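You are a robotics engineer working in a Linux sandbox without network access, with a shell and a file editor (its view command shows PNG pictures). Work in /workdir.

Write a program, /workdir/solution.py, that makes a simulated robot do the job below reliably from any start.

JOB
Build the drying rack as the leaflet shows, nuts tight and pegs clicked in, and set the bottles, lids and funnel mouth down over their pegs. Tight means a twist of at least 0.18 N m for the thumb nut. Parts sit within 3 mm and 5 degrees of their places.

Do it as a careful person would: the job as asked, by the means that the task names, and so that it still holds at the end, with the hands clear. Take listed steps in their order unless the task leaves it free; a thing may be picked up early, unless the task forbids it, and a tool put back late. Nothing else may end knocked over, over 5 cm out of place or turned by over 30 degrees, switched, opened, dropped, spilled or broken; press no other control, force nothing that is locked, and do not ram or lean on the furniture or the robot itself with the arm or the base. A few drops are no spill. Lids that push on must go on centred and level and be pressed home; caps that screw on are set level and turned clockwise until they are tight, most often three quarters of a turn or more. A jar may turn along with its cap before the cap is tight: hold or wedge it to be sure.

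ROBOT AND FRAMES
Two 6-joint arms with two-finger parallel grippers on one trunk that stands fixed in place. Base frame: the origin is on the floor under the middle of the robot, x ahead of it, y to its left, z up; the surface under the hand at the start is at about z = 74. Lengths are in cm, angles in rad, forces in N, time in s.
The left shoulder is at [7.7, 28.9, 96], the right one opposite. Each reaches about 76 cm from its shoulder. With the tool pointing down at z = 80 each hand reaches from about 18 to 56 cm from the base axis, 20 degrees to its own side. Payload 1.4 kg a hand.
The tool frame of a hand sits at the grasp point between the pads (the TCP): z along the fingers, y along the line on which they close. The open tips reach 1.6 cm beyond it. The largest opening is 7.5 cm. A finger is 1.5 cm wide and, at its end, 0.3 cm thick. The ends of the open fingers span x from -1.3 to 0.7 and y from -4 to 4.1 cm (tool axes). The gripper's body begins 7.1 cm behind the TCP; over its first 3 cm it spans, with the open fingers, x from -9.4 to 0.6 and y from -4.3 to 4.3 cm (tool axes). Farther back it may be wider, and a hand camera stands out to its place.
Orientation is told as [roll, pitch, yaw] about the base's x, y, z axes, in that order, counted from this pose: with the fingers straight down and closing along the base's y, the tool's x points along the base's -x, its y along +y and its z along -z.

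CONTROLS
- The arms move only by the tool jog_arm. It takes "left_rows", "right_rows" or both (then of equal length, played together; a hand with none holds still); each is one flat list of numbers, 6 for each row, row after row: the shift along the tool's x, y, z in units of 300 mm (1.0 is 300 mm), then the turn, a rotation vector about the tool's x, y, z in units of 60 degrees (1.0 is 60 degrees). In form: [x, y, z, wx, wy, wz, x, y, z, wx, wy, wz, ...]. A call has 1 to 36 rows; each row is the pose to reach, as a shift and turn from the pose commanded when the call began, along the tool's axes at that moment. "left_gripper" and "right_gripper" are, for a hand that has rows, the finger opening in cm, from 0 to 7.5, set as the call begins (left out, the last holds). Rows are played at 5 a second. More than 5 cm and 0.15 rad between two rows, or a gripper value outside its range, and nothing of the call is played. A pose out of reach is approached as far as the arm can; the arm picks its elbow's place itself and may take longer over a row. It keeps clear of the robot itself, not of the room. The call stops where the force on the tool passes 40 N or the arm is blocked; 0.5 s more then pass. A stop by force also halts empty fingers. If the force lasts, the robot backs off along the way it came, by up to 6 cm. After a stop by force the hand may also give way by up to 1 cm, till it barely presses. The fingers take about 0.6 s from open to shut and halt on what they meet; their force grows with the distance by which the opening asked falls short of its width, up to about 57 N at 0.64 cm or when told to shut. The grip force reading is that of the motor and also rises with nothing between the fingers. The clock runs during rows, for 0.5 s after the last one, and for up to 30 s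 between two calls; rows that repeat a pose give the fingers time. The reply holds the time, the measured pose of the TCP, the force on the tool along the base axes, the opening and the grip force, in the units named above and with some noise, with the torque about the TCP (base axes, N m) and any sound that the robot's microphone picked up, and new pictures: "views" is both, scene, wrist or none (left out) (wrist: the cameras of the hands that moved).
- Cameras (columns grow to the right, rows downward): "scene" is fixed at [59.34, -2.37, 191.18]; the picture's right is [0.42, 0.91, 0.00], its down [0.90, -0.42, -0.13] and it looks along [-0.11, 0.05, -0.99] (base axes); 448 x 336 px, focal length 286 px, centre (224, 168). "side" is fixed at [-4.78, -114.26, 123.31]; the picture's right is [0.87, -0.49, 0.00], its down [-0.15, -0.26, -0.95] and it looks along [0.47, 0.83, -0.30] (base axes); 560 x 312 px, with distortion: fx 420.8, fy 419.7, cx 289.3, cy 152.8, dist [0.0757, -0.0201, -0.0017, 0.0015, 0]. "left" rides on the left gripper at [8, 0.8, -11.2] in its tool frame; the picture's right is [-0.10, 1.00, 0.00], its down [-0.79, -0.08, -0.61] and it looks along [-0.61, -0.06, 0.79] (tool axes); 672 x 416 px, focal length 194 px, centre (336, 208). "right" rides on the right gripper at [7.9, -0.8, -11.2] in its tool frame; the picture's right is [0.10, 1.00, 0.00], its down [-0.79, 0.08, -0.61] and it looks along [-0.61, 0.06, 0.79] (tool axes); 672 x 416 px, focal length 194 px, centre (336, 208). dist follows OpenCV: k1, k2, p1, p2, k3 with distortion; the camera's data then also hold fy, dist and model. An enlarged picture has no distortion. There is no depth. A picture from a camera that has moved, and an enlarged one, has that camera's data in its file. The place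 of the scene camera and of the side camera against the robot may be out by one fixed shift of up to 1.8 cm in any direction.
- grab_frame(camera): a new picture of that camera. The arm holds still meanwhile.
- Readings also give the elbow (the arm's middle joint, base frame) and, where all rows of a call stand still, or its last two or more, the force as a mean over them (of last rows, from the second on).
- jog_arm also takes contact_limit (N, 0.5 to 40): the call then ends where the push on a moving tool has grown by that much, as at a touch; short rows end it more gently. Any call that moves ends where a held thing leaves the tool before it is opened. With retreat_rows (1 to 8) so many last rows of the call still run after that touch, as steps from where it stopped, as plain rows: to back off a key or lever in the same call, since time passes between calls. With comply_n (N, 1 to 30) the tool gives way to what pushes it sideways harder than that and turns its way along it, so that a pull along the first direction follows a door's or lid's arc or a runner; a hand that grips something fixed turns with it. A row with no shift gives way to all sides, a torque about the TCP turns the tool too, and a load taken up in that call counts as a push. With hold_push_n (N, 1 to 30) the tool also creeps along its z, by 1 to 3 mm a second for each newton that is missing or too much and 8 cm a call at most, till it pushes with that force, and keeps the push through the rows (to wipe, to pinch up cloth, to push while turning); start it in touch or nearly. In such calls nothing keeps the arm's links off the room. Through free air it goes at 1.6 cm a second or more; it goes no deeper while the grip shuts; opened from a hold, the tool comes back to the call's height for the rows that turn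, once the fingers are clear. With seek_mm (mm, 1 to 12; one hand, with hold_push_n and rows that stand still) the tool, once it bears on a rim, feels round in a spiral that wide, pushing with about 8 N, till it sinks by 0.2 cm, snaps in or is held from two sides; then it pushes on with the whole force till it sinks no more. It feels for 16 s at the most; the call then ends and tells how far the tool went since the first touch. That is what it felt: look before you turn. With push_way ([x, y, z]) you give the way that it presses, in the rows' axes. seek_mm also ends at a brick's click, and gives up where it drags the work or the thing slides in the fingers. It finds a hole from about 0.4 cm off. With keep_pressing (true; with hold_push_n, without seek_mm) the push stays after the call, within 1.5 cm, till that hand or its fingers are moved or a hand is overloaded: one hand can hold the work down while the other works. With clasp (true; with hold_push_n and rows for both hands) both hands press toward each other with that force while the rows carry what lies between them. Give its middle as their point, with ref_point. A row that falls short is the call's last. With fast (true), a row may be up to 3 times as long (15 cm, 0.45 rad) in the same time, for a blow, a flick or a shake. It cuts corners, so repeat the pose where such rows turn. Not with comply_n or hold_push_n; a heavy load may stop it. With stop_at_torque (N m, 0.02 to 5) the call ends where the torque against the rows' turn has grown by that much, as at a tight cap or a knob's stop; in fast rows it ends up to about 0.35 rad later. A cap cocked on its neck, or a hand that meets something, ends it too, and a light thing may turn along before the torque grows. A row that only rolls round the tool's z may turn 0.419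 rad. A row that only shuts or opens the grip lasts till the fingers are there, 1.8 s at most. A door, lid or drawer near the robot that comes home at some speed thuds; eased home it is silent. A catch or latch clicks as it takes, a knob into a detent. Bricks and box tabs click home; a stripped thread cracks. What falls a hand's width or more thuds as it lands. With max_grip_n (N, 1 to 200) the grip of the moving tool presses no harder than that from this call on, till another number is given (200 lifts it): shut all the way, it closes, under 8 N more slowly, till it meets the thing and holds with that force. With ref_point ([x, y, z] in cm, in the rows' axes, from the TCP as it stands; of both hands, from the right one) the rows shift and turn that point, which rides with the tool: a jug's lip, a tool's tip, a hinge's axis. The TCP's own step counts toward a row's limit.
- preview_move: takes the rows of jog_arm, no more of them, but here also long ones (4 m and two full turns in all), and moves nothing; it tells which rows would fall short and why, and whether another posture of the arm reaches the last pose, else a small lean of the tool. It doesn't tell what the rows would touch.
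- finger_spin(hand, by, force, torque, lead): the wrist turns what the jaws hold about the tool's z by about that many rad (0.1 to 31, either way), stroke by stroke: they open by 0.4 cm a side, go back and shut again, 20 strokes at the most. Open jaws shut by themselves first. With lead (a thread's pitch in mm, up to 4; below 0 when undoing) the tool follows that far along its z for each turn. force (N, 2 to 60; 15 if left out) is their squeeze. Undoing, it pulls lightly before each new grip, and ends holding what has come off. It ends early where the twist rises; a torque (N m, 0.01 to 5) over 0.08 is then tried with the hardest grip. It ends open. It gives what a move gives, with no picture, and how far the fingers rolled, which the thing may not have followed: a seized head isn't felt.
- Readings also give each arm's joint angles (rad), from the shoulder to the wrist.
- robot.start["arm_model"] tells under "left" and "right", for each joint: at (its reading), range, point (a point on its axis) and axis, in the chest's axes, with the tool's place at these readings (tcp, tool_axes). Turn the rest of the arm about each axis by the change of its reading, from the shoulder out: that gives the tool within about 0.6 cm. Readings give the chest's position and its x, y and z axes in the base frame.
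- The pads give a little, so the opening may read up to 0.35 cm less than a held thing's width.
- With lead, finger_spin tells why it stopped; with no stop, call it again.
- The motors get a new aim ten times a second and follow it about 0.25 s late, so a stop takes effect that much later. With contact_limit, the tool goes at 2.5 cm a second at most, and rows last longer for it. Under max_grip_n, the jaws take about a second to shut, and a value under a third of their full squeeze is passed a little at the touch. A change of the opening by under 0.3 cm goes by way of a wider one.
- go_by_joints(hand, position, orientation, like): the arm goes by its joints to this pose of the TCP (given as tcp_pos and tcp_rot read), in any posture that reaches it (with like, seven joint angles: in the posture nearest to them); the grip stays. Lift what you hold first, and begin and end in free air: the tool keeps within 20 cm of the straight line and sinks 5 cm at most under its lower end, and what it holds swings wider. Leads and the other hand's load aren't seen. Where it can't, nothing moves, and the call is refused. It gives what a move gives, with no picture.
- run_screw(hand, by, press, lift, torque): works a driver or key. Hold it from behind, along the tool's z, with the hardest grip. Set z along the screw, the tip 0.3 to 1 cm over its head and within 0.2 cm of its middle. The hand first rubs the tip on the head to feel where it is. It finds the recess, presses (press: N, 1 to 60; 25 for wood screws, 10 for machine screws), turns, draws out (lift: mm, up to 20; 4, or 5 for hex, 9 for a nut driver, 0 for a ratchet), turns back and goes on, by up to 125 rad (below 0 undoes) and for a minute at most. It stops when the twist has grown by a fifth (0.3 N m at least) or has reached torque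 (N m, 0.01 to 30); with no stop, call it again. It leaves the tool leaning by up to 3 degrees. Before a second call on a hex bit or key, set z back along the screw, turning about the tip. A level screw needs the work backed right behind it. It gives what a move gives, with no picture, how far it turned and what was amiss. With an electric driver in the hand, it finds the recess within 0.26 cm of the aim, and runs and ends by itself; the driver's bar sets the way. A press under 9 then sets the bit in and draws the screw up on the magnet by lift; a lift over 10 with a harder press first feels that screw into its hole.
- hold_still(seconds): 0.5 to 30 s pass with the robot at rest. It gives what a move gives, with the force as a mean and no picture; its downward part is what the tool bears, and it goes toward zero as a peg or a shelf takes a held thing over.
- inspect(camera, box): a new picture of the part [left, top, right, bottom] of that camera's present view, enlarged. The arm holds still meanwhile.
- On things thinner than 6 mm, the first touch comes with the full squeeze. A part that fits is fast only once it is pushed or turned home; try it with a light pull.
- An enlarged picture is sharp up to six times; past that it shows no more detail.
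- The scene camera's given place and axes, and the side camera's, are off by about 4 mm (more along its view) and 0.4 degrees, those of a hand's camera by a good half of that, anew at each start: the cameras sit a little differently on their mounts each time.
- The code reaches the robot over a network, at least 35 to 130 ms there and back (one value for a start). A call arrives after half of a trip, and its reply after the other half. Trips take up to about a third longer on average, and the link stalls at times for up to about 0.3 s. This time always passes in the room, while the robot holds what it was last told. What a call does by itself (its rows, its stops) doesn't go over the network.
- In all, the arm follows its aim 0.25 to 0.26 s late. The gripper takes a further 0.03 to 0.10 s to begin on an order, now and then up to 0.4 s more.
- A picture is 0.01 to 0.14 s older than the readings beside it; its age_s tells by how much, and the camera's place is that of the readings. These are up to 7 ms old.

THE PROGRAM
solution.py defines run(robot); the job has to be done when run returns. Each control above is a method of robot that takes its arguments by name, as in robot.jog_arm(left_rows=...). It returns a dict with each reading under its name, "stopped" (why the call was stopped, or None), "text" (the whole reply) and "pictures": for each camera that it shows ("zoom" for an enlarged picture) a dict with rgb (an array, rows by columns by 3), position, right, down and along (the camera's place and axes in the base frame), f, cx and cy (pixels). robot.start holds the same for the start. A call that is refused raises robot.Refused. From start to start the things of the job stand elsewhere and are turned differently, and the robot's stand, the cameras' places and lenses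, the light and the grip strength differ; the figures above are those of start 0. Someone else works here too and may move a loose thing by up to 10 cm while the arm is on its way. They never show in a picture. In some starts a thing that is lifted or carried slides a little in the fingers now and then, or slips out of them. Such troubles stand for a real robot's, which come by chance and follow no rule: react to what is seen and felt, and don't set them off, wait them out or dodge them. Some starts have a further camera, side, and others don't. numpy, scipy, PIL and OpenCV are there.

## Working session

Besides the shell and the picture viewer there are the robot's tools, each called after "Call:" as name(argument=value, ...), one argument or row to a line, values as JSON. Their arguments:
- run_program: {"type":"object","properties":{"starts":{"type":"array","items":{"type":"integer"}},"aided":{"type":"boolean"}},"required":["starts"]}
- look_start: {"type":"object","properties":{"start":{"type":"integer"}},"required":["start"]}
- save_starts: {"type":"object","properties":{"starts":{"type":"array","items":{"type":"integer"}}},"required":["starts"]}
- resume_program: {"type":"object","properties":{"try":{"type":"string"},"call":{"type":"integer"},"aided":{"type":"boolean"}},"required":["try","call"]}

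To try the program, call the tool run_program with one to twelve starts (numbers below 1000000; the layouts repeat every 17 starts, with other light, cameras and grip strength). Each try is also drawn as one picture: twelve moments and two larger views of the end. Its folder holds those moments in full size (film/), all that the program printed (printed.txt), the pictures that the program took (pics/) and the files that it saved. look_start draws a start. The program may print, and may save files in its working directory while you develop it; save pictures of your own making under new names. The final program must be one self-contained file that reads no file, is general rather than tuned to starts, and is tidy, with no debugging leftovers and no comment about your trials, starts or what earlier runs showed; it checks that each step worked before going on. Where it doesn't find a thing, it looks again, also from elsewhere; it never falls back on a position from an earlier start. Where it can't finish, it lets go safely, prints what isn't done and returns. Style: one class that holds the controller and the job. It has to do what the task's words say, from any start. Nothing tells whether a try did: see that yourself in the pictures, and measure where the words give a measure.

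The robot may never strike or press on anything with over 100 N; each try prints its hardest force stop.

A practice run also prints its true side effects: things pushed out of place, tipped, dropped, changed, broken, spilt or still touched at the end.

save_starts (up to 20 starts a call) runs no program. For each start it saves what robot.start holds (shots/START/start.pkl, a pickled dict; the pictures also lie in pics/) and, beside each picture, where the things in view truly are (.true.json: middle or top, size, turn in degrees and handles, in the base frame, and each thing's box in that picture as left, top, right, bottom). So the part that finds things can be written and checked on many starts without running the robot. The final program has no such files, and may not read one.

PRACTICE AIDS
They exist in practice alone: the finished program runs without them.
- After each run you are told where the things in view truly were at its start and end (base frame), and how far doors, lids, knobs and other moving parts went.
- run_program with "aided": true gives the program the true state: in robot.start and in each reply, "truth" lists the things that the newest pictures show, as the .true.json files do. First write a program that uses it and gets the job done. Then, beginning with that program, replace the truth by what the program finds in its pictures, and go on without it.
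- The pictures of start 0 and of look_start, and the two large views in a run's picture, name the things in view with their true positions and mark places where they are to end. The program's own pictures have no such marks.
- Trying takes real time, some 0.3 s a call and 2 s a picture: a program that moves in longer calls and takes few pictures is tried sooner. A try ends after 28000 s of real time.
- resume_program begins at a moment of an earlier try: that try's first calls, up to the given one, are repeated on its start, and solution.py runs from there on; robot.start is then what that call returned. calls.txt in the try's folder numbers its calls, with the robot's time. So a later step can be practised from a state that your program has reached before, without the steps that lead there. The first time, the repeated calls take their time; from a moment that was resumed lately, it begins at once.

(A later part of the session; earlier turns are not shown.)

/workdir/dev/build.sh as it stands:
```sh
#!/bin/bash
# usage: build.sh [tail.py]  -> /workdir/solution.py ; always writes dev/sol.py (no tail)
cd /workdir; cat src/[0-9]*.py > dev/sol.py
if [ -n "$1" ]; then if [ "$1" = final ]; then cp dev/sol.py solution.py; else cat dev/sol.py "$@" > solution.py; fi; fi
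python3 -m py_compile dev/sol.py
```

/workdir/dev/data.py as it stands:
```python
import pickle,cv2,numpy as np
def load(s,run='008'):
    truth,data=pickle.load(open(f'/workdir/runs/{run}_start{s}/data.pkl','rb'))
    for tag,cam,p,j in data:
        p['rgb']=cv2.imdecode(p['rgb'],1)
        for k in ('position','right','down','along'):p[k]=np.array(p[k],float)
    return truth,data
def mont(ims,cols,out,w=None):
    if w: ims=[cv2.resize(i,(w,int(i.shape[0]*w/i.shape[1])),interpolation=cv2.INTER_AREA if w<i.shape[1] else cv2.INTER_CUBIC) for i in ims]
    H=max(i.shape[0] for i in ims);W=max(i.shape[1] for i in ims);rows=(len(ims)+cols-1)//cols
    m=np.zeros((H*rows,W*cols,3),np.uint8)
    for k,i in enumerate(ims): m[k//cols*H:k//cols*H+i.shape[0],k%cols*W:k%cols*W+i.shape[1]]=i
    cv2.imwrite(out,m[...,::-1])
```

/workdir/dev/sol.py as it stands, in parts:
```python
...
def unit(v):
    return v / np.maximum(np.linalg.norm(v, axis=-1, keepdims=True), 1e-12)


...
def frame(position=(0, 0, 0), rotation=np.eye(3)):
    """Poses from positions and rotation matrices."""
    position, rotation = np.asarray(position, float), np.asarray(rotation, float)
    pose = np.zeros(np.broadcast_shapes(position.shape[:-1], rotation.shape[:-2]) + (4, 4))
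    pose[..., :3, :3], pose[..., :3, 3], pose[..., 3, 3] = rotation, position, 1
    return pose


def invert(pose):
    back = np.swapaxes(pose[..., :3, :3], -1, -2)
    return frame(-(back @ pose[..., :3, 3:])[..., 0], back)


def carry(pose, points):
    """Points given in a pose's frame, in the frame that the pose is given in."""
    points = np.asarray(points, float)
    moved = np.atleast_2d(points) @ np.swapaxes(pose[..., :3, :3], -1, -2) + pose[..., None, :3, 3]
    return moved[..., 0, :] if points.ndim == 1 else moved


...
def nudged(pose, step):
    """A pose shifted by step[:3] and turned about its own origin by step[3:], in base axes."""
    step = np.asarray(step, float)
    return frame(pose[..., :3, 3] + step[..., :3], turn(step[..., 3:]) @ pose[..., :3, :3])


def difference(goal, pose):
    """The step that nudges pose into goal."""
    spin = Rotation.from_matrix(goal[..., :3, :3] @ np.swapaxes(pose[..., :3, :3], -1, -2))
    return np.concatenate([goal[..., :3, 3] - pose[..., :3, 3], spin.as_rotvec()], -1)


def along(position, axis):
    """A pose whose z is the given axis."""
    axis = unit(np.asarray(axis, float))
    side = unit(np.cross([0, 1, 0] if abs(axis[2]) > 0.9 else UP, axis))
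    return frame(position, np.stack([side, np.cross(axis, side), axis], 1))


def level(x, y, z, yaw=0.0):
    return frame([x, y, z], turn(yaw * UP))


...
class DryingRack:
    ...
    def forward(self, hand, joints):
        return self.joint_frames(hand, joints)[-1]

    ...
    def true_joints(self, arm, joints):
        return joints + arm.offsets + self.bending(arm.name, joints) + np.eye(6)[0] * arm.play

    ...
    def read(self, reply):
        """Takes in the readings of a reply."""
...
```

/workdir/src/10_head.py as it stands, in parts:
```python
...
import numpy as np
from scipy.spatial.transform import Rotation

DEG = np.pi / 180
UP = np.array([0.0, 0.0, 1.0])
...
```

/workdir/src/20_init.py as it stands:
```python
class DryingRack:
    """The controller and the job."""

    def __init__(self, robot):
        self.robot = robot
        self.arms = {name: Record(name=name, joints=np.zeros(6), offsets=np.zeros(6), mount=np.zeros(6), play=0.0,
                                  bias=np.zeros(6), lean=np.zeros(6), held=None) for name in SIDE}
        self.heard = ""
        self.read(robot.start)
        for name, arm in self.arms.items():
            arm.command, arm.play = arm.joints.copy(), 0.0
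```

View /tmp/a.png

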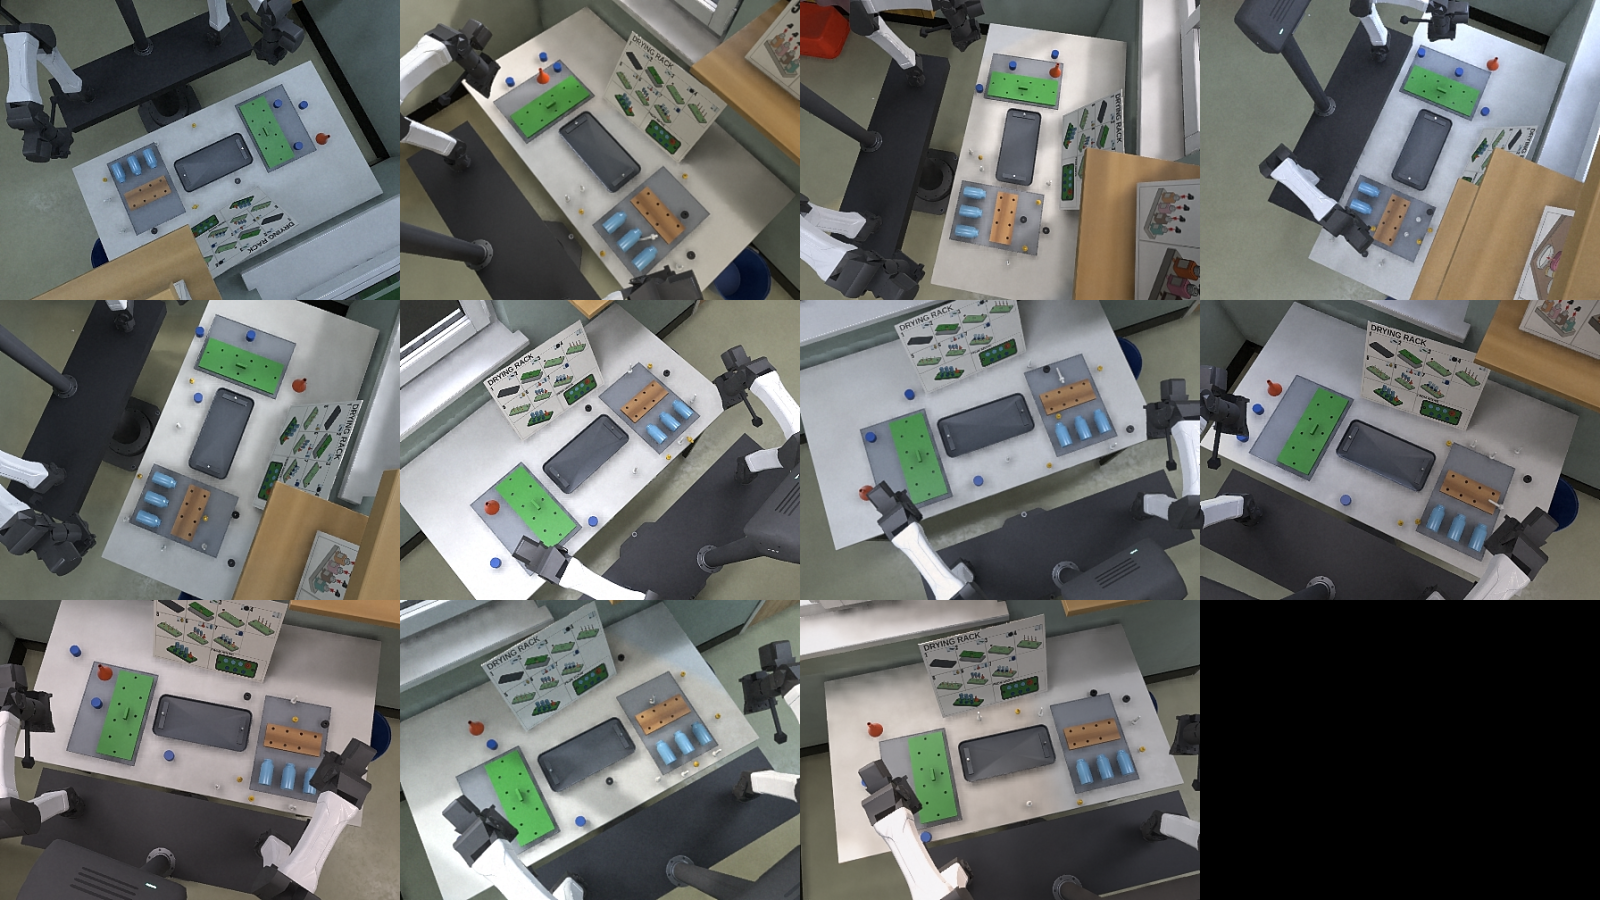

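View /tmp/b.png

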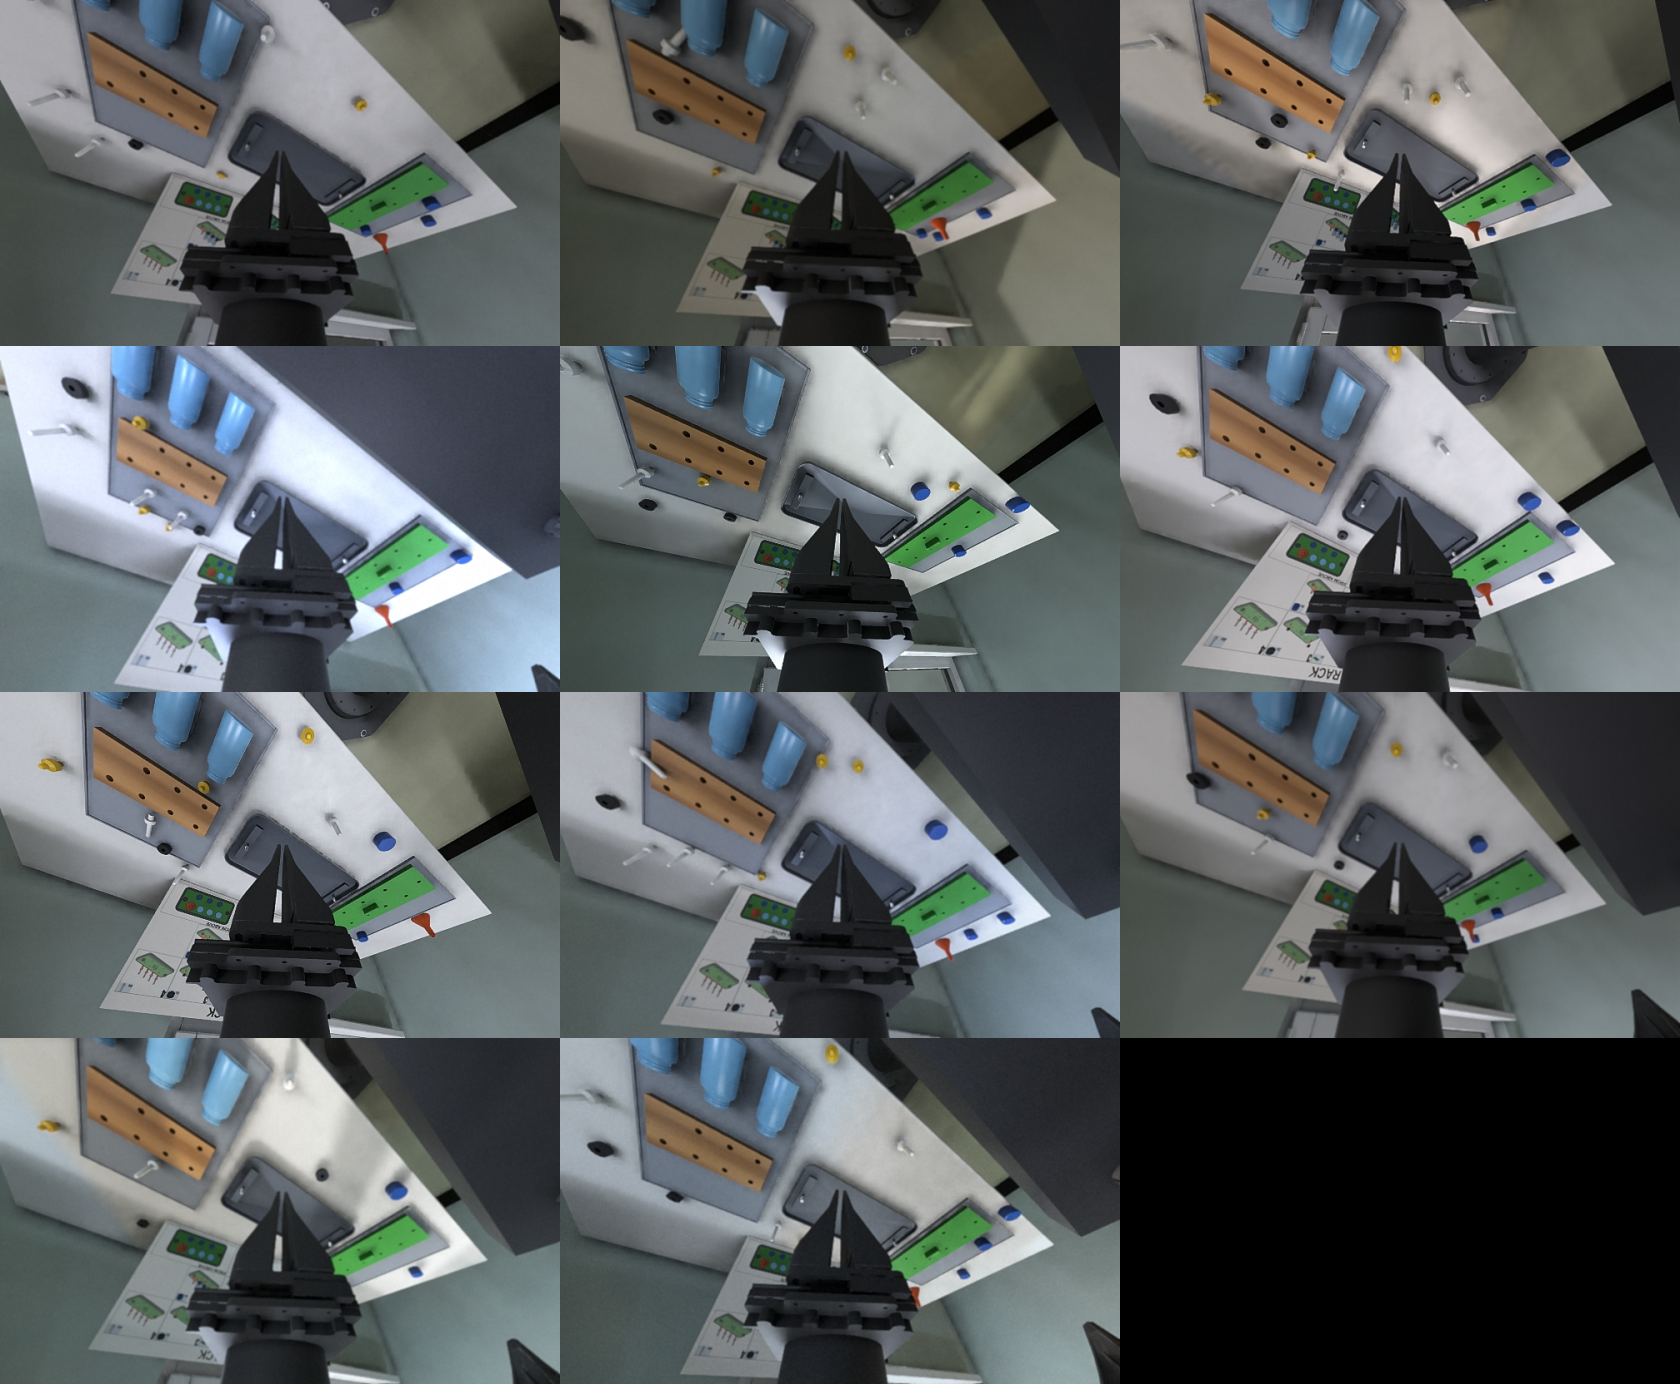

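```bash
cd /workdir
python3 - <<'E'
import re
s=open('/workdir/src/10_head.py').read()
s=s.replace("from scipy.spatial.transform import Rotation","from scipy.spatial import ConvexHull\nfrom scipy.spatial.transform import Rotation")
s=s.rstrip('\n')+'''
CAMERAS = {"left": [7.96, 0.78, -11.21, -0.496, -0.548, 1.602], "right": [7.94, -0.79, -11.16, -0.533, -0.484, 1.415]}


'''
open('/workdir/src/10_head.py','w').write(s)
E
cat > src/17_shapes.py <<'E'
def solid(corners):
    """A convex piece of a shape: its corners, its planes, and its edges with the two planes of each."""
    corners = np.asarray(corners, float)
    hull = ConvexHull(corners)
    planes, names = np.unique(hull.equations.round(6), axis=0, return_inverse=True)
    names = names.ravel()
    faces, places = np.nonzero(names[:, None] < names[hull.neighbors])
    ends = hull.simplices[faces[:, None], (places[:, None] + [1, 2]) % 3]
    middle = (corners.min(0) + corners.max(0)) / 2
    return Record(corners=corners, planes=planes, edges=corners[ends], middle=middle,
                  sides=np.c_[names[faces], names[hull.neighbors[faces, places]]],
                  radius=np.linalg.norm(corners - middle, axis=1).max())


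def circle(count):
    angles = (np.arange(count) + 0.5) * 2 * np.pi / count
    return np.c_[np.cos(angles), np.sin(angles), np.zeros(count)]


def lathe(*profile, sides=36, at=(0, 0, 0)):
    """A round piece from pairs of height and radius."""
    return solid(np.vstack([circle(sides) * radius + height * UP + at for height, radius in profile]))


def box(xs, ys, zs):
    return solid(list(itertools.product(xs, ys, zs)))


def rounded_box(length, width, corner, zs):
    rim = circle(24) * corner + np.sign(circle(24)) * [length / 2 - corner, width / 2 - corner, 0]
    return solid(np.vstack([rim + z * UP for z in zs]))


def shape(tint, *pieces, holes=()):
    """Tint weighs the logarithms of red, green and blue so that the thing outscores what is around it."""
    corners = np.vstack([piece.corners for piece in pieces])
    return Record(tint=np.array(tint, float), pieces=pieces, holes=np.reshape(holes, (-1, 4)), corners=corners,
                  length=corners[:, 2].max(), radius=np.linalg.norm(corners[:, :2], axis=1).max())


# The deck's frame lies in its top face, with x along it and y toward the row of four holes.
# The pan's frame has the same axes as the seated deck, and lies on the table.
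STUD_HOLES = [(x, 0.0, 0.0) for x in (14.3, -14.3)]
LONG_HOLES = [(x, 3.12, 0.0) for x in (-9.36, -3.12, 3.12, 9.36)]
SHORT_HOLES = [(x, -3.82, 0.0) for x in (-7.05, 0.0, 7.05)]
BLOCK_HOLES = [(-2.6, y, 0.0) for y in (7.5, 2.5, -2.5)] + [(2.6, y, 0.0) for y in (7.5, 2.5, -2.5, -7.5)]
STEM = lathe((0, 0.33), (0.15, 0.45), (1.05, 0.45))
COLLAR = lathe((1.0, 0.95), (1.85, 0.95), (2.2, 0.42))
SHAPES = {
    "pan": shape([-0.8, -0.8, -0.8], rounded_box(34, 15.6, 2.0, (0, 1.6))),
    "deck": shape([-1.2, 2.4, -1.2], box((-15.8, 15.8), (-6.4, 6.4), (-1, 0)), box((-2.3, 2.3), (-0.9, 0.2), (0, 2.2)),
                  holes=[hole + (0.45,) for hole in STUD_HOLES] + [hole + (0.5,) for hole in LONG_HOLES + SHORT_HOLES]),
    "block": shape([1.5, 0, -1.5], box((-4.2, 4.2), (-10, 10), (-1.6, 0)), holes=[hole + (0.5,) for hole in BLOCK_HOLES]),
    "nut": shape([-0.7, -0.7, -0.7], lathe((0, 1.0), (0.45, 1.0)), lathe((0.4, 1.4), (1.6, 1.4))),
    "long peg": shape([0, 0, 0], STEM, COLLAR, lathe((2.1, 0.42), (6.7, 0.4), (6.9, 0.28))),
    "short peg": shape([0.8, 0.4, -1.2], STEM, COLLAR, lathe((2.1, 0.42), (3.05, 0.4), (3.3, 0.27))),
    "bottle": shape([-2.5, 0.5, 2.0], lathe((0, 1.55), (1.4, 1.55)), lathe((1.3, 1.55), (2.1, 2.1), (8.8, 2.1))),
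    "funnel": shape([1.6, -1.0, -0.6], lathe((0, 2.6), (0.5, 2.6), (3.8, 0.65)), lathe((3.7, 0.65), (6.6, 0.55))),
    "lid": shape([-1.0, -0.6, 1.6], lathe((0, 1.8), (2.55, 1.8), (2.7, 1.65))),
}

# The hand in the tool frame: the finger on the side of +y when shut, and the parts behind the fingers.
FINGER = solid([(x, y, z) for z, thick, xs in ((1.6, 0.3, (0.6, -0.65)), (0.0, 0.55, (0.6, -2.0)), (-2.0, 1.1, (0.6, -4.0)),
                                                (-5.3, 2.4, (0.6, -9.6))) for x in xs for y in (0, thick)])
PALM = box((-9.6, 0.6), (-4.3, 4.3), (-8.3, -5.3))
WRIST = lathe((-17, 2.9), (-8.3, 2.9), at=(-4.4, 0, 0))


E
cat > src/40_vision.py <<'E'
    # ------------------------------------------------------------------ fitting shapes to pictures

    def eye(self, view):
        """The pose of the camera that took a picture: its axes are right, down and along."""
        if view.arm is None:
            return nudged(view.told, self.scene_error)
        tool = self.forward(view.arm.name, view.joints + view.arm.offsets)
        return tool @ nudged(nudged(np.eye(4), CAMERAS[view.arm.name]), view.arm.mount)

    def keep(self, picture, arm=None):
        """A picture, with what is needed to tell later from where it was taken."""
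        axes = Rotation.from_matrix(np.c_[picture["right"], picture["down"], picture["along"]]).as_matrix()
        view = Record(arm=arm, told=frame(picture["position"], axes), focal=picture["f"], rgb=picture["rgb"], blurred={},
                      centre=np.array([picture["cx"], picture["cy"]]), size=np.array(picture["rgb"].shape[1::-1]))
        if arm is not None:
            view.joints, view.gap = self.true_joints(arm, arm.joints) - arm.offsets, arm.gap
        view.eye = self.eye(view)
        return view

    @staticmethod
    def project(view, points):
        """The pixels at which points appear, and their depths."""
        local = carry(invert(view.eye), points)
        return view.focal * local[..., :2] / np.maximum(local[..., 2:], 1e-3) + view.centre, local[..., 2]

    @staticmethod
    def rays(view, pixels):
        flat = (np.asarray(pixels, float) - view.centre) / view.focal
        return unit(np.concatenate([flat, np.ones(flat.shape[:-1] + (1,))], -1)) @ view.eye[:3, :3].T

    def on_plane(self, view, pixels, height):
        """Where the rays through pixels come to a height."""
        rays, origin = self.rays(view, pixels), view.eye[:3, 3]
        return origin + rays * ((height - origin[2]) / np.minimum(rays[..., 2:], -1e-3))

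    @staticmethod
    def hides(piece, pose, origin, points, margin=0.0, reach=0.995):
        """Which sight lines from origin to the points run into a piece before this share of their length."""
        back = invert(pose)
        origin, ways = carry(back, origin), (points - origin) @ back[:3, :3].T
        hidden = np.linalg.norm(np.cross(unit(ways), piece.middle - origin), axis=1) < piece.radius + 2 * margin
        if hidden.any():
            slopes = ways[hidden] @ piece.planes[:, :3].T + 1e-12
            shares = (margin - piece.planes[:, 3] - piece.planes[:, :3] @ origin) / slopes
            enter, leave = np.where(slopes < 0, shares, 0).max(1), np.where(slopes > 0, shares, np.inf).min(1)
            hidden[hidden] = (enter < leave) & (enter < reach)
        return hidden

    @staticmethod
    def hand_pieces(tool, gap):
        """The pieces of a hand with their poses."""
        fingers = [tool @ frame([0, side * gap / 2, 0], np.diag([1, side, 1])) for side in (1, -1)]
        return [(FINGER, fingers[0]), (FINGER, fingers[1]), (PALM, tool), (WRIST, tool)]

    def covered(self, view, points, thing=None):
        """Which points are out of a picture, or behind the hand or another known thing."""
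        pixels, depths = self.project(view, points)
        hidden = (depths < 2) | (pixels < 4).any(1) | (pixels > view.size - 4).any(1)
        pieces = [(piece, other.pose, 0.0) for other in self.things if other is not thing and other.pose is not None
                  for piece in SHAPES[other.kind].pieces]
        if view.arm is not None:
            tool = view.eye @ invert(nudged(nudged(np.eye(4), CAMERAS[view.arm.name]), view.arm.mount))
            pieces += [(piece, pose, 0.1) for piece, pose in self.hand_pieces(tool, view.gap)]
        for piece, pose, margin in pieces:
            if not hidden.all():
                hidden[~hidden] = self.hides(piece, pose, view.eye[:3, 3], points[~hidden], margin, 0.97)
        return hidden

    def outline(self, form, pose, view, count=110):
        """Points on the outline of a shape and on its holes, the outward way at each, and its tint."""
        origin = carry(invert(pose), view.eye[:3, 3])
        edges, normals = [], []
        for piece in form.pieces:
            facing = (piece.planes[:, :3] @ origin + piece.planes[:, 3] > 0)[piece.sides]
            rim = facing[:, 0] != facing[:, 1]
            edges.append(piece.edges[rim])
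            normals.append(piece.planes[piece.sides[rim], :3].sum(1))
        edges, normals = np.vstack(edges), np.vstack(normals)
        runs = edges[:, 1] - edges[:, 0]
        marks = np.r_[0, np.cumsum(np.linalg.norm(runs, axis=1))]
        share, index = np.modf(np.interp((np.arange(count) + 0.5) / count * marks[-1], marks, np.arange(len(marks))))
        index = index.astype(int)
        points = edges[index, 0] + share[:, None] * runs[index]
        outward = unit(np.cross(runs[index], points - origin))
        outward *= np.sign((outward * normals[index]).sum(1))[:, None]
        free = np.ones(count, bool)
        for piece in form.pieces:
            free &= ~self.hides(piece, np.eye(4), origin, points + 0.03 * outward, reach=np.inf)
        points, outward = points[free], outward[free]
        tints = np.tile(form.tint, (len(points), 1))
        if len(form.holes) and origin[2] > 0:
            rims = (form.holes[:, None, :3] + form.holes[:, None, 3:] * circle(14)).reshape(-1, 3)
            spokes = np.tile(circle(14), (len(form.holes), 1))
            inward = unit(np.cross(np.cross(UP, spokes), rims - origin))
            inward *= -np.sign((inward * spokes).sum(1))[:, None]
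            free = np.all([~self.hides(piece, np.eye(4), origin, rims + 0.02 * UP) for piece in form.pieces], 0)
            points, outward = np.vstack([points, rims[free]]), np.vstack([outward, inward[free]])
            tints = np.vstack([tints, np.ones((free.sum(), 3))])
        return carry(pose, points), outward @ pose[:3, :3].T, tints

    @staticmethod
    def sample(view, pixels, step):
        """The colours at pixels, blurred to suit this step between them."""
        grade = max(0, int(round(np.log2(step))))
        if grade not in view.blurred:
            view.blurred[grade] = cv2.GaussianBlur(view.rgb, (0, 0), 0.55 * 2 ** grade) if grade else view.rgb
        places = (pixels - 0.5).astype(np.float32)
        return cv2.remap(view.blurred[grade], places.reshape(len(places), -1, 2), None, cv2.INTER_CUBIC,
                         borderMode=cv2.BORDER_REPLICATE).reshape(pixels.shape[:-1] + (3,)).astype(np.float32)

    def probe(self, thing, pose, view, doubt):
        """Looks across a thing's outline as far as its pose is in doubt.

        Gives for each point how it moves across with the pose, and how much each place across looks
        like the thing's edge, both in steps that suit the doubt.
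        """
        points, outward, tints = self.outline(SHAPES[thing.kind], pose, view)
        shown = ~self.covered(view, points, thing)
        if shown.sum() < 6:
            return None
        points, outward, tints = points[shown], outward[shown], tints[shown]
        pixels = self.project(view, points)[0]
        tangents = unit(self.project(view, points + 1e-3 * np.cross(outward, unit(points - view.eye[:3, 3])))[0] - pixels)
        moved = self.project(view, points + 1e-3 * outward)[0] - pixels
        normals = unit(moved - (moved * tangents).sum(1, keepdims=True) * tangents)
        gains = (moved * normals).sum(1, keepdims=True) * 1e3 * outward
        slopes = np.hstack([gains, np.cross(points - pose[:3, 3], gains)])
        spreads = np.sqrt(((slopes @ doubt) * slopes).sum(1))
        step = max(0.75, np.quantile(spreads, 0.8) / 6)
        across, beside = np.arange(-18, 19)[:, None, None] * step, np.array([-1.3, 0, 1.3])[:, None] * step
        strips = self.sample(view, pixels[:, None, None] + across * normals[:, None, None]
                             + beside * tangents[:, None, None], step).mean(2)
        contrast = np.linalg.norm(strips[:, 4:-2] - strips[:, 2:-4], axis=2)
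        logs = np.log(strips + 12)
        fitting = np.clip(((logs[:, :-6] - logs[:, 6:]) * tints[:, None]).sum(2), 0, 1)
        if not tints.any():
            fitting = np.clip(1.6 - 4 * np.ptp(logs[:, :-6], axis=2), 0, 1) * np.clip(strips[:, :-6].mean(2) / 30 - 2, 0, 1)
        before, middle, after = contrast[:, :-2], contrast[:, 1:-1], contrast[:, 2:]
        scores = ((middle > before) & (middle >= after)) * middle ** 2 / (middle ** 2 + 14 ** 2) * fitting[:, 1:-1]
        places = np.arange(-14, 15) + 0.5 * (after - before) / np.maximum(2 * middle - before - after, 1e-6)
        return Record(slopes=slopes / step, spreads=spreads / step, scores=scores, step=step,
                      places=np.where(scores > 0, places, 0), points=points, pixels=pixels, normals=normals)

    def locate(self, thing, guess, doubt, views, rounds=4):
        """Fits a thing's pose to pictures. Doubt is the covariance of the guess, as a step of nudged.

        Gives the pose, what the pictures alone tell of it (an inverse covariance), the share of the
        outline that lies on fitting edges, and the number of outline points in sight.
        """
        pose, prior, search = guess, np.linalg.inv(doubt), doubt
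        dice = np.random.default_rng(0).standard_normal((700, 6)) * np.linspace(0, 1.4, 700)[:, None]
        for count in range(rounds):
            probes = [probe for probe in (self.probe(thing, pose, view, search) for view in views) if probe]
            if not probes:
                return Record(pose=guess, told=np.zeros((6, 6)), score=0.0, points=0)
            slopes, scores, places = (np.vstack([getattr(probe, name) for probe in probes])
                                      for name in ("slopes", "scores", "places"))
            rows, gone = np.arange(len(scores)), difference(pose, guess)
            step = np.zeros(6)
            if count < rounds - 1:
                smooth = np.pad(cv2.GaussianBlur(scores, (9, 1), 1.3) * 3.2, ((0, 0), (1, 1)))
                for narrowing in (1.0, 0.3):
                    steps = step + narrowing * dice @ np.linalg.cholesky(search).T
                    merit = smooth[rows, np.clip(np.rint(steps @ slopes.T) + 15, 0, 30).astype(int)].mean(1)
                    step = steps[np.argmax(merit - 0.012 * (((gone + steps) @ prior) * (gone + steps)).sum(1))]
            for width in (2.0, 1.3, 0.9, 0.9):
                misses = places - (slopes @ step)[:, None]
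                likely = scores * np.exp(-0.5 * (misses / width) ** 2)
                best = likely.argmax(1)
                weights = likely[rows, best]
                told = slopes.T @ (slopes * weights[:, None])
                step = step + np.linalg.solve(told + prior, slopes.T @ (weights * misses[rows, best]) - prior @ (gone + step))
            pose = nudged(pose, step)
            search = np.linalg.inv(told / 150 + np.linalg.inv(search) * 1.5)
        return Record(pose=pose, told=told, score=weights.mean(), points=len(rows), probes=probes, misses=misses[rows, best],
                      weights=weights)

E
python3 - <<'E'
s=open('/workdir/src/20_init.py').read()
s=s.replace('        self.heard = ""\n','        self.heard = ""\n        self.scene_error = np.zeros(6)\n        self.things = []\n')
open('/workdir/src/20_init.py','w').write(s)
E
cat > dev/off.py <<'E'
# offline helpers
import sys,importlib,pickle,time
sys.path.insert(0,'/workdir/dev')
import numpy as np,cv2
from sol import *
import sol,data
np.set_printoptions(precision=2,suppress=True,linewidth=200)
KIND={'drip pan':'pan','peg deck':'deck','wide-mouth bottle':'bottle','deep lid':'lid','small funnel':'funnel','thumb nut':'nut','long peg':'long peg','short peg':'short peg'}
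class Fake:
    Refused=Exception
    def __init__(s,start): s.start=pickle.load(open(f'/workdir/shots/{start%17}/start.pkl','rb'))
def rack(start,run='008'):
    s=DryingRack(Fake(start));truth,d=data.load(start,run);views=[]
    for tag,cam,p,j in d:
        a=s.arms.get(cam)
        if a: a.joints,a.play,a.gap=j
        v=s.keep(p,a);v.tag=tag;v.cam=cam;views.append(v)
    return s,truth,views
def tpose(t):
    k=KIND[t['name']];c=np.array(t['centre'],float)
    if k=='pan': return level(c[0],c[1],74,t['yaw']*DEG)
    if k=='deck': return level(c[0],c[1],c[2]-.6,t['yaw']*DEG)
    if k=='bottle': return along(c+[4.4,0,0],[-1,0,0])
    return level(c[0],c[1],c[2]-SHAPES[k].length/2)
def sig(*a): return np.diag(np.square(np.array(a,float))+1e-8)
def draw(s,view,items,scale=1,crop=None):
    im=view.rgb.copy()
    if scale!=1: im=cv2.resize(im,None,fx=scale,fy=scale,interpolation=cv2.INTER_CUBIC)
    allp=[]
    for th,pose in items:
        P=s.outline(SHAPES[th.kind],pose,view)[0];P=P[~s.covered(view,P,th)]
        for u in s.project(view,P)[0]:
            allp.append(u*scale);cv2.circle(im,tuple(np.rint((u*scale-.5)*16).astype(int)),12,(255,0,255),-1,cv2.LINE_AA,4)
    if crop and allp:
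        c=(np.min(allp,0)+np.max(allp,0))/2;h=max(np.ptp(allp,axis=0).max()/2*1.25,20)
        im=cv2.resize(cv2.getRectSubPix(im,(int(2*h),int(2*h)),tuple(c)),(crop,crop),interpolation=cv2.INTER_AREA)
    return im
E
dev/build.sh; cd dev; cat > /tmp/t1.py <<'E'
from off import *
s,truth,V=rack(1)
print([ (v.cam,np.abs(difference(v.eye,v.told)).max().round(2)) for v in V[9:12]])
T={t['name']:t for t in truth};pan=np.array(T['drip pan']['centre'])
things=[Record(kind='pan',pose=tpose(T['drip pan'])),Record(kind='deck',pose=tpose(T['peg deck'])),Record(kind='block',pose=level(pan[0]+.2,pan[1]-32.7,76.2))]
ims=[]
for v in [V[0],V[4],V[6],V[9],V[18],V[27],V[30],V[36],V[39]]:
    it=[]
    for th in things:
        t0=time.time();r=s.locate(th,th.pose,sig(1.5,1.5,1.5,.04,.04,.04),[v],6)
        if r.points: it.append((th,r.pose));print(v.cam,th.kind,r.points,round(r.score,2),difference(r.pose,th.pose)*[1,1,1,57,57,57],round(time.time()-t0,3),round(np.sqrt((r.misses**2*r.weights).sum()/r.weights.sum()),2))
    ims.append(draw(s,v,it))
data.mont(ims[3:],2,'/tmp/a.png')
E
PYTHONPATH=. python3 /tmp/t1.py
```

```text
Traceback (most recent call last):
  File "/tmp/t1.py", line 1, in <module>
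    from off import *
  File "/workdir/dev/off.py", line 4, in <module>
    import numpy as np,cv2
ModuleNotFoundError: No module named 'cv2'
```

View /tmp/a.png

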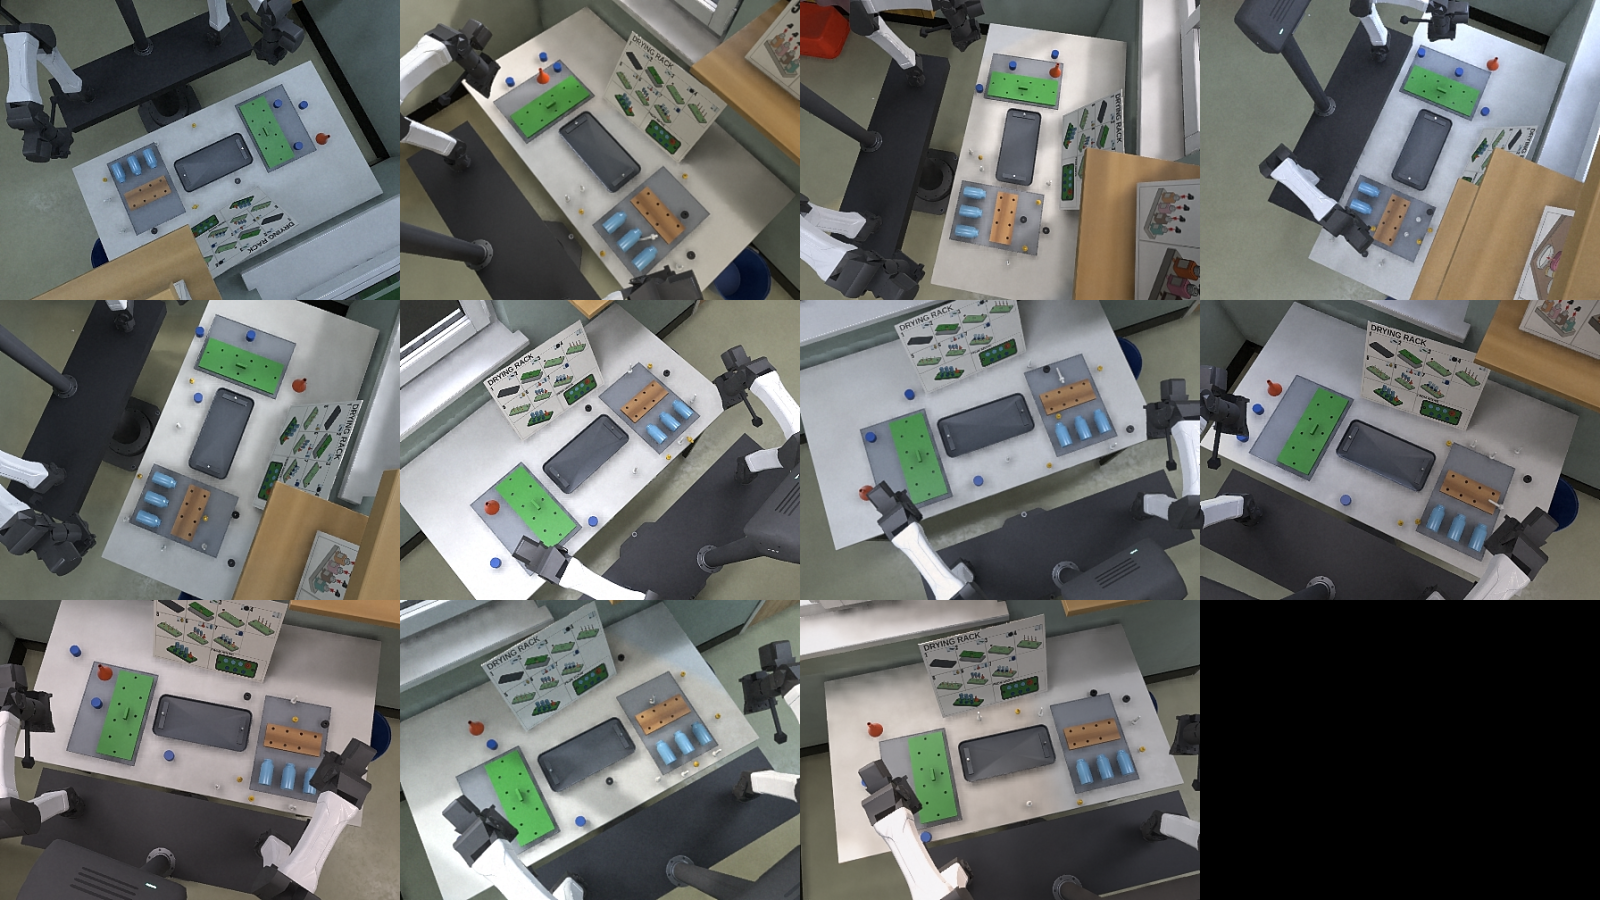

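```bash
cd /workdir; cat > dev/py <<'E'
#!/bin/bash
cd /workdir/dev; OMP_NUM_THREADS=1 OPENBLAS_NUM_THREADS=1 PYTHONPATH=/workdir/dev:$PYTHONPATH python3 "$@"
E
chmod +x dev/py; dev/py /tmp/t1.py
```

```text
[('left', np.float64(0.2)), ('left', np.float64(0.2)), ('left', np.float64(0.2))]
scene pan 110 0.94 [ 0.7  -0.32  1.34 -0.51  1.98 -0.11] 0.035 0.22
scene deck 220 0.71 [ 0.81 -0.04  0.44 -0.34 -0.98 -0.41] 0.067 0.29
scene block 208 0.7 [ 1.64 -1.45 -2.42 -2.09 -1.01 -0.33] 0.048 0.41
scene pan 18 0.68 [ 0.5  -0.41  0.09 -0.33 -0.06  0.2 ] 0.025 0.34
scene deck 145 0.94 [ 0.72 -0.1   0.62  0.95 -0.05 -0.04] 0.057 0.21
scene pan 54 0.85 [ 1.28 -0.85 -0.08  0.13  0.27  0.07] 0.034 0.24
scene block 120 0.76 [ 0.95 -0.74 -0.58 -1.1  -2.04 -0.11] 0.051 0.47
left pan 92 0.75 [-4.04 -0.7  -0.53  1.83 -0.12 -2.81] 0.04 0.39
left deck 215 0.82 [-1.71 -0.6  -0.68 -0.08  2.52 -3.97] 0.086 0.46
left pan 94 0.82 [-1.55  1.35 -0.98  3.05  1.29 -3.09] 0.044 0.31
left deck 120 0.88 [ 0.06  1.28  0.05  2.99  1.52 -2.86] 0.044 0.42
left block 208 0.12 [-0.21 -0.74  0.85  0.31  1.43 -1.32] 0.082 0.67
right pan 98 0.68 [ 0.87 -1.18  0.64  1.32  0.63  0.28] 0.045 0.38
right deck 29 0.66 [ 1.47 -0.63  0.54  0.47 -1.07 -0.13] 0.025 0.2
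right block 136 0.82 [ 0.65 -0.11 -0.57 -0.5  -1.72 -0.8 ] 0.043 0.44
right pan 77 0.64 [-0.45 -1.41  1.95  3.26  1.09  2.3 ] 0.034 0.36
right deck 46 0.54 [ 0.49 -0.91  0.89  0.69 -2.25 -0.02] 0.029 0.32
right block 208 0.75 [ 0.32  0.18 -0.45  0.35 -2.42 -0.25] 0.058 0.45
right pan 104 0.7 [-0.1   0.67  0.8   0.93 -2.47 -0.68] 0.047 0.42
right deck 147 0.63 [-0.03 -0.04  1.72  1.19 -1.18 -0.67] 0.075 0.45
right block 150 0.76 [-0.05  0.62 -1.    0.95 -2.25 -0.65] 0.064 0.48
right pan 72 0.62 [ 0.51  0.87  0.37  1.87  0.47 -0.22] 0.031 0.33
right deck 127 0.74 [ 0.43  0.83  1.37  1.82 -0.72 -0.58] 0.048 0.38
right block 208 0.78 [ 0.18  0.69 -1.53  0.91 -1.68 -1.1 ] 0.058 0.49
```

View /tmp/a.png

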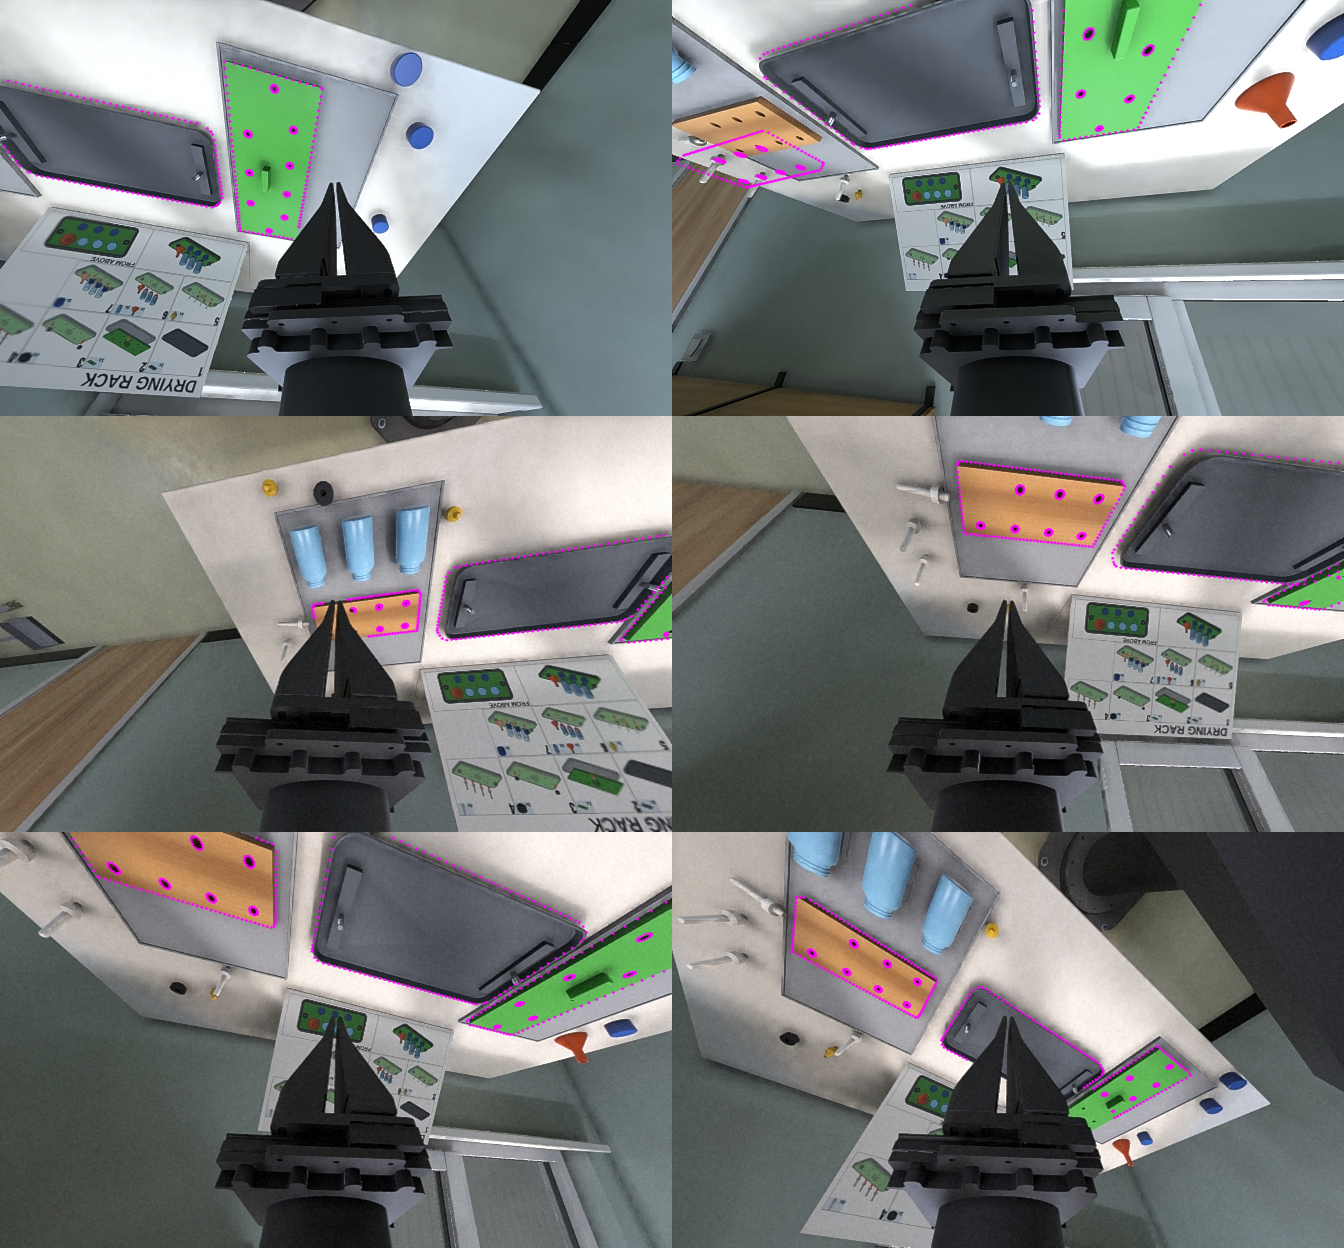

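```bash
cd /workdir; cat > /tmp/t2.py <<'E'
from off import *
s,truth,V=rack(1)
ims=[V[32].rgb,V[37].rgb,V[38].rgb]
s,truth,V=rack(10)
ims+=[V[20].rgb]
ims+=[cv2.imread(f)[...,::-1] for f in ['/workdir/runs/007_start13/pics/033_zoom.png','/workdir/runs/004_start1/pics/021_zoom.png']]
ims=[(255*(i/255.)**.7).astype(np.uint8) for i in ims]
data.mont(ims,2,'/tmp/a.png')
E
dev/py /tmp/t2.py
```

```text
(no output)
```

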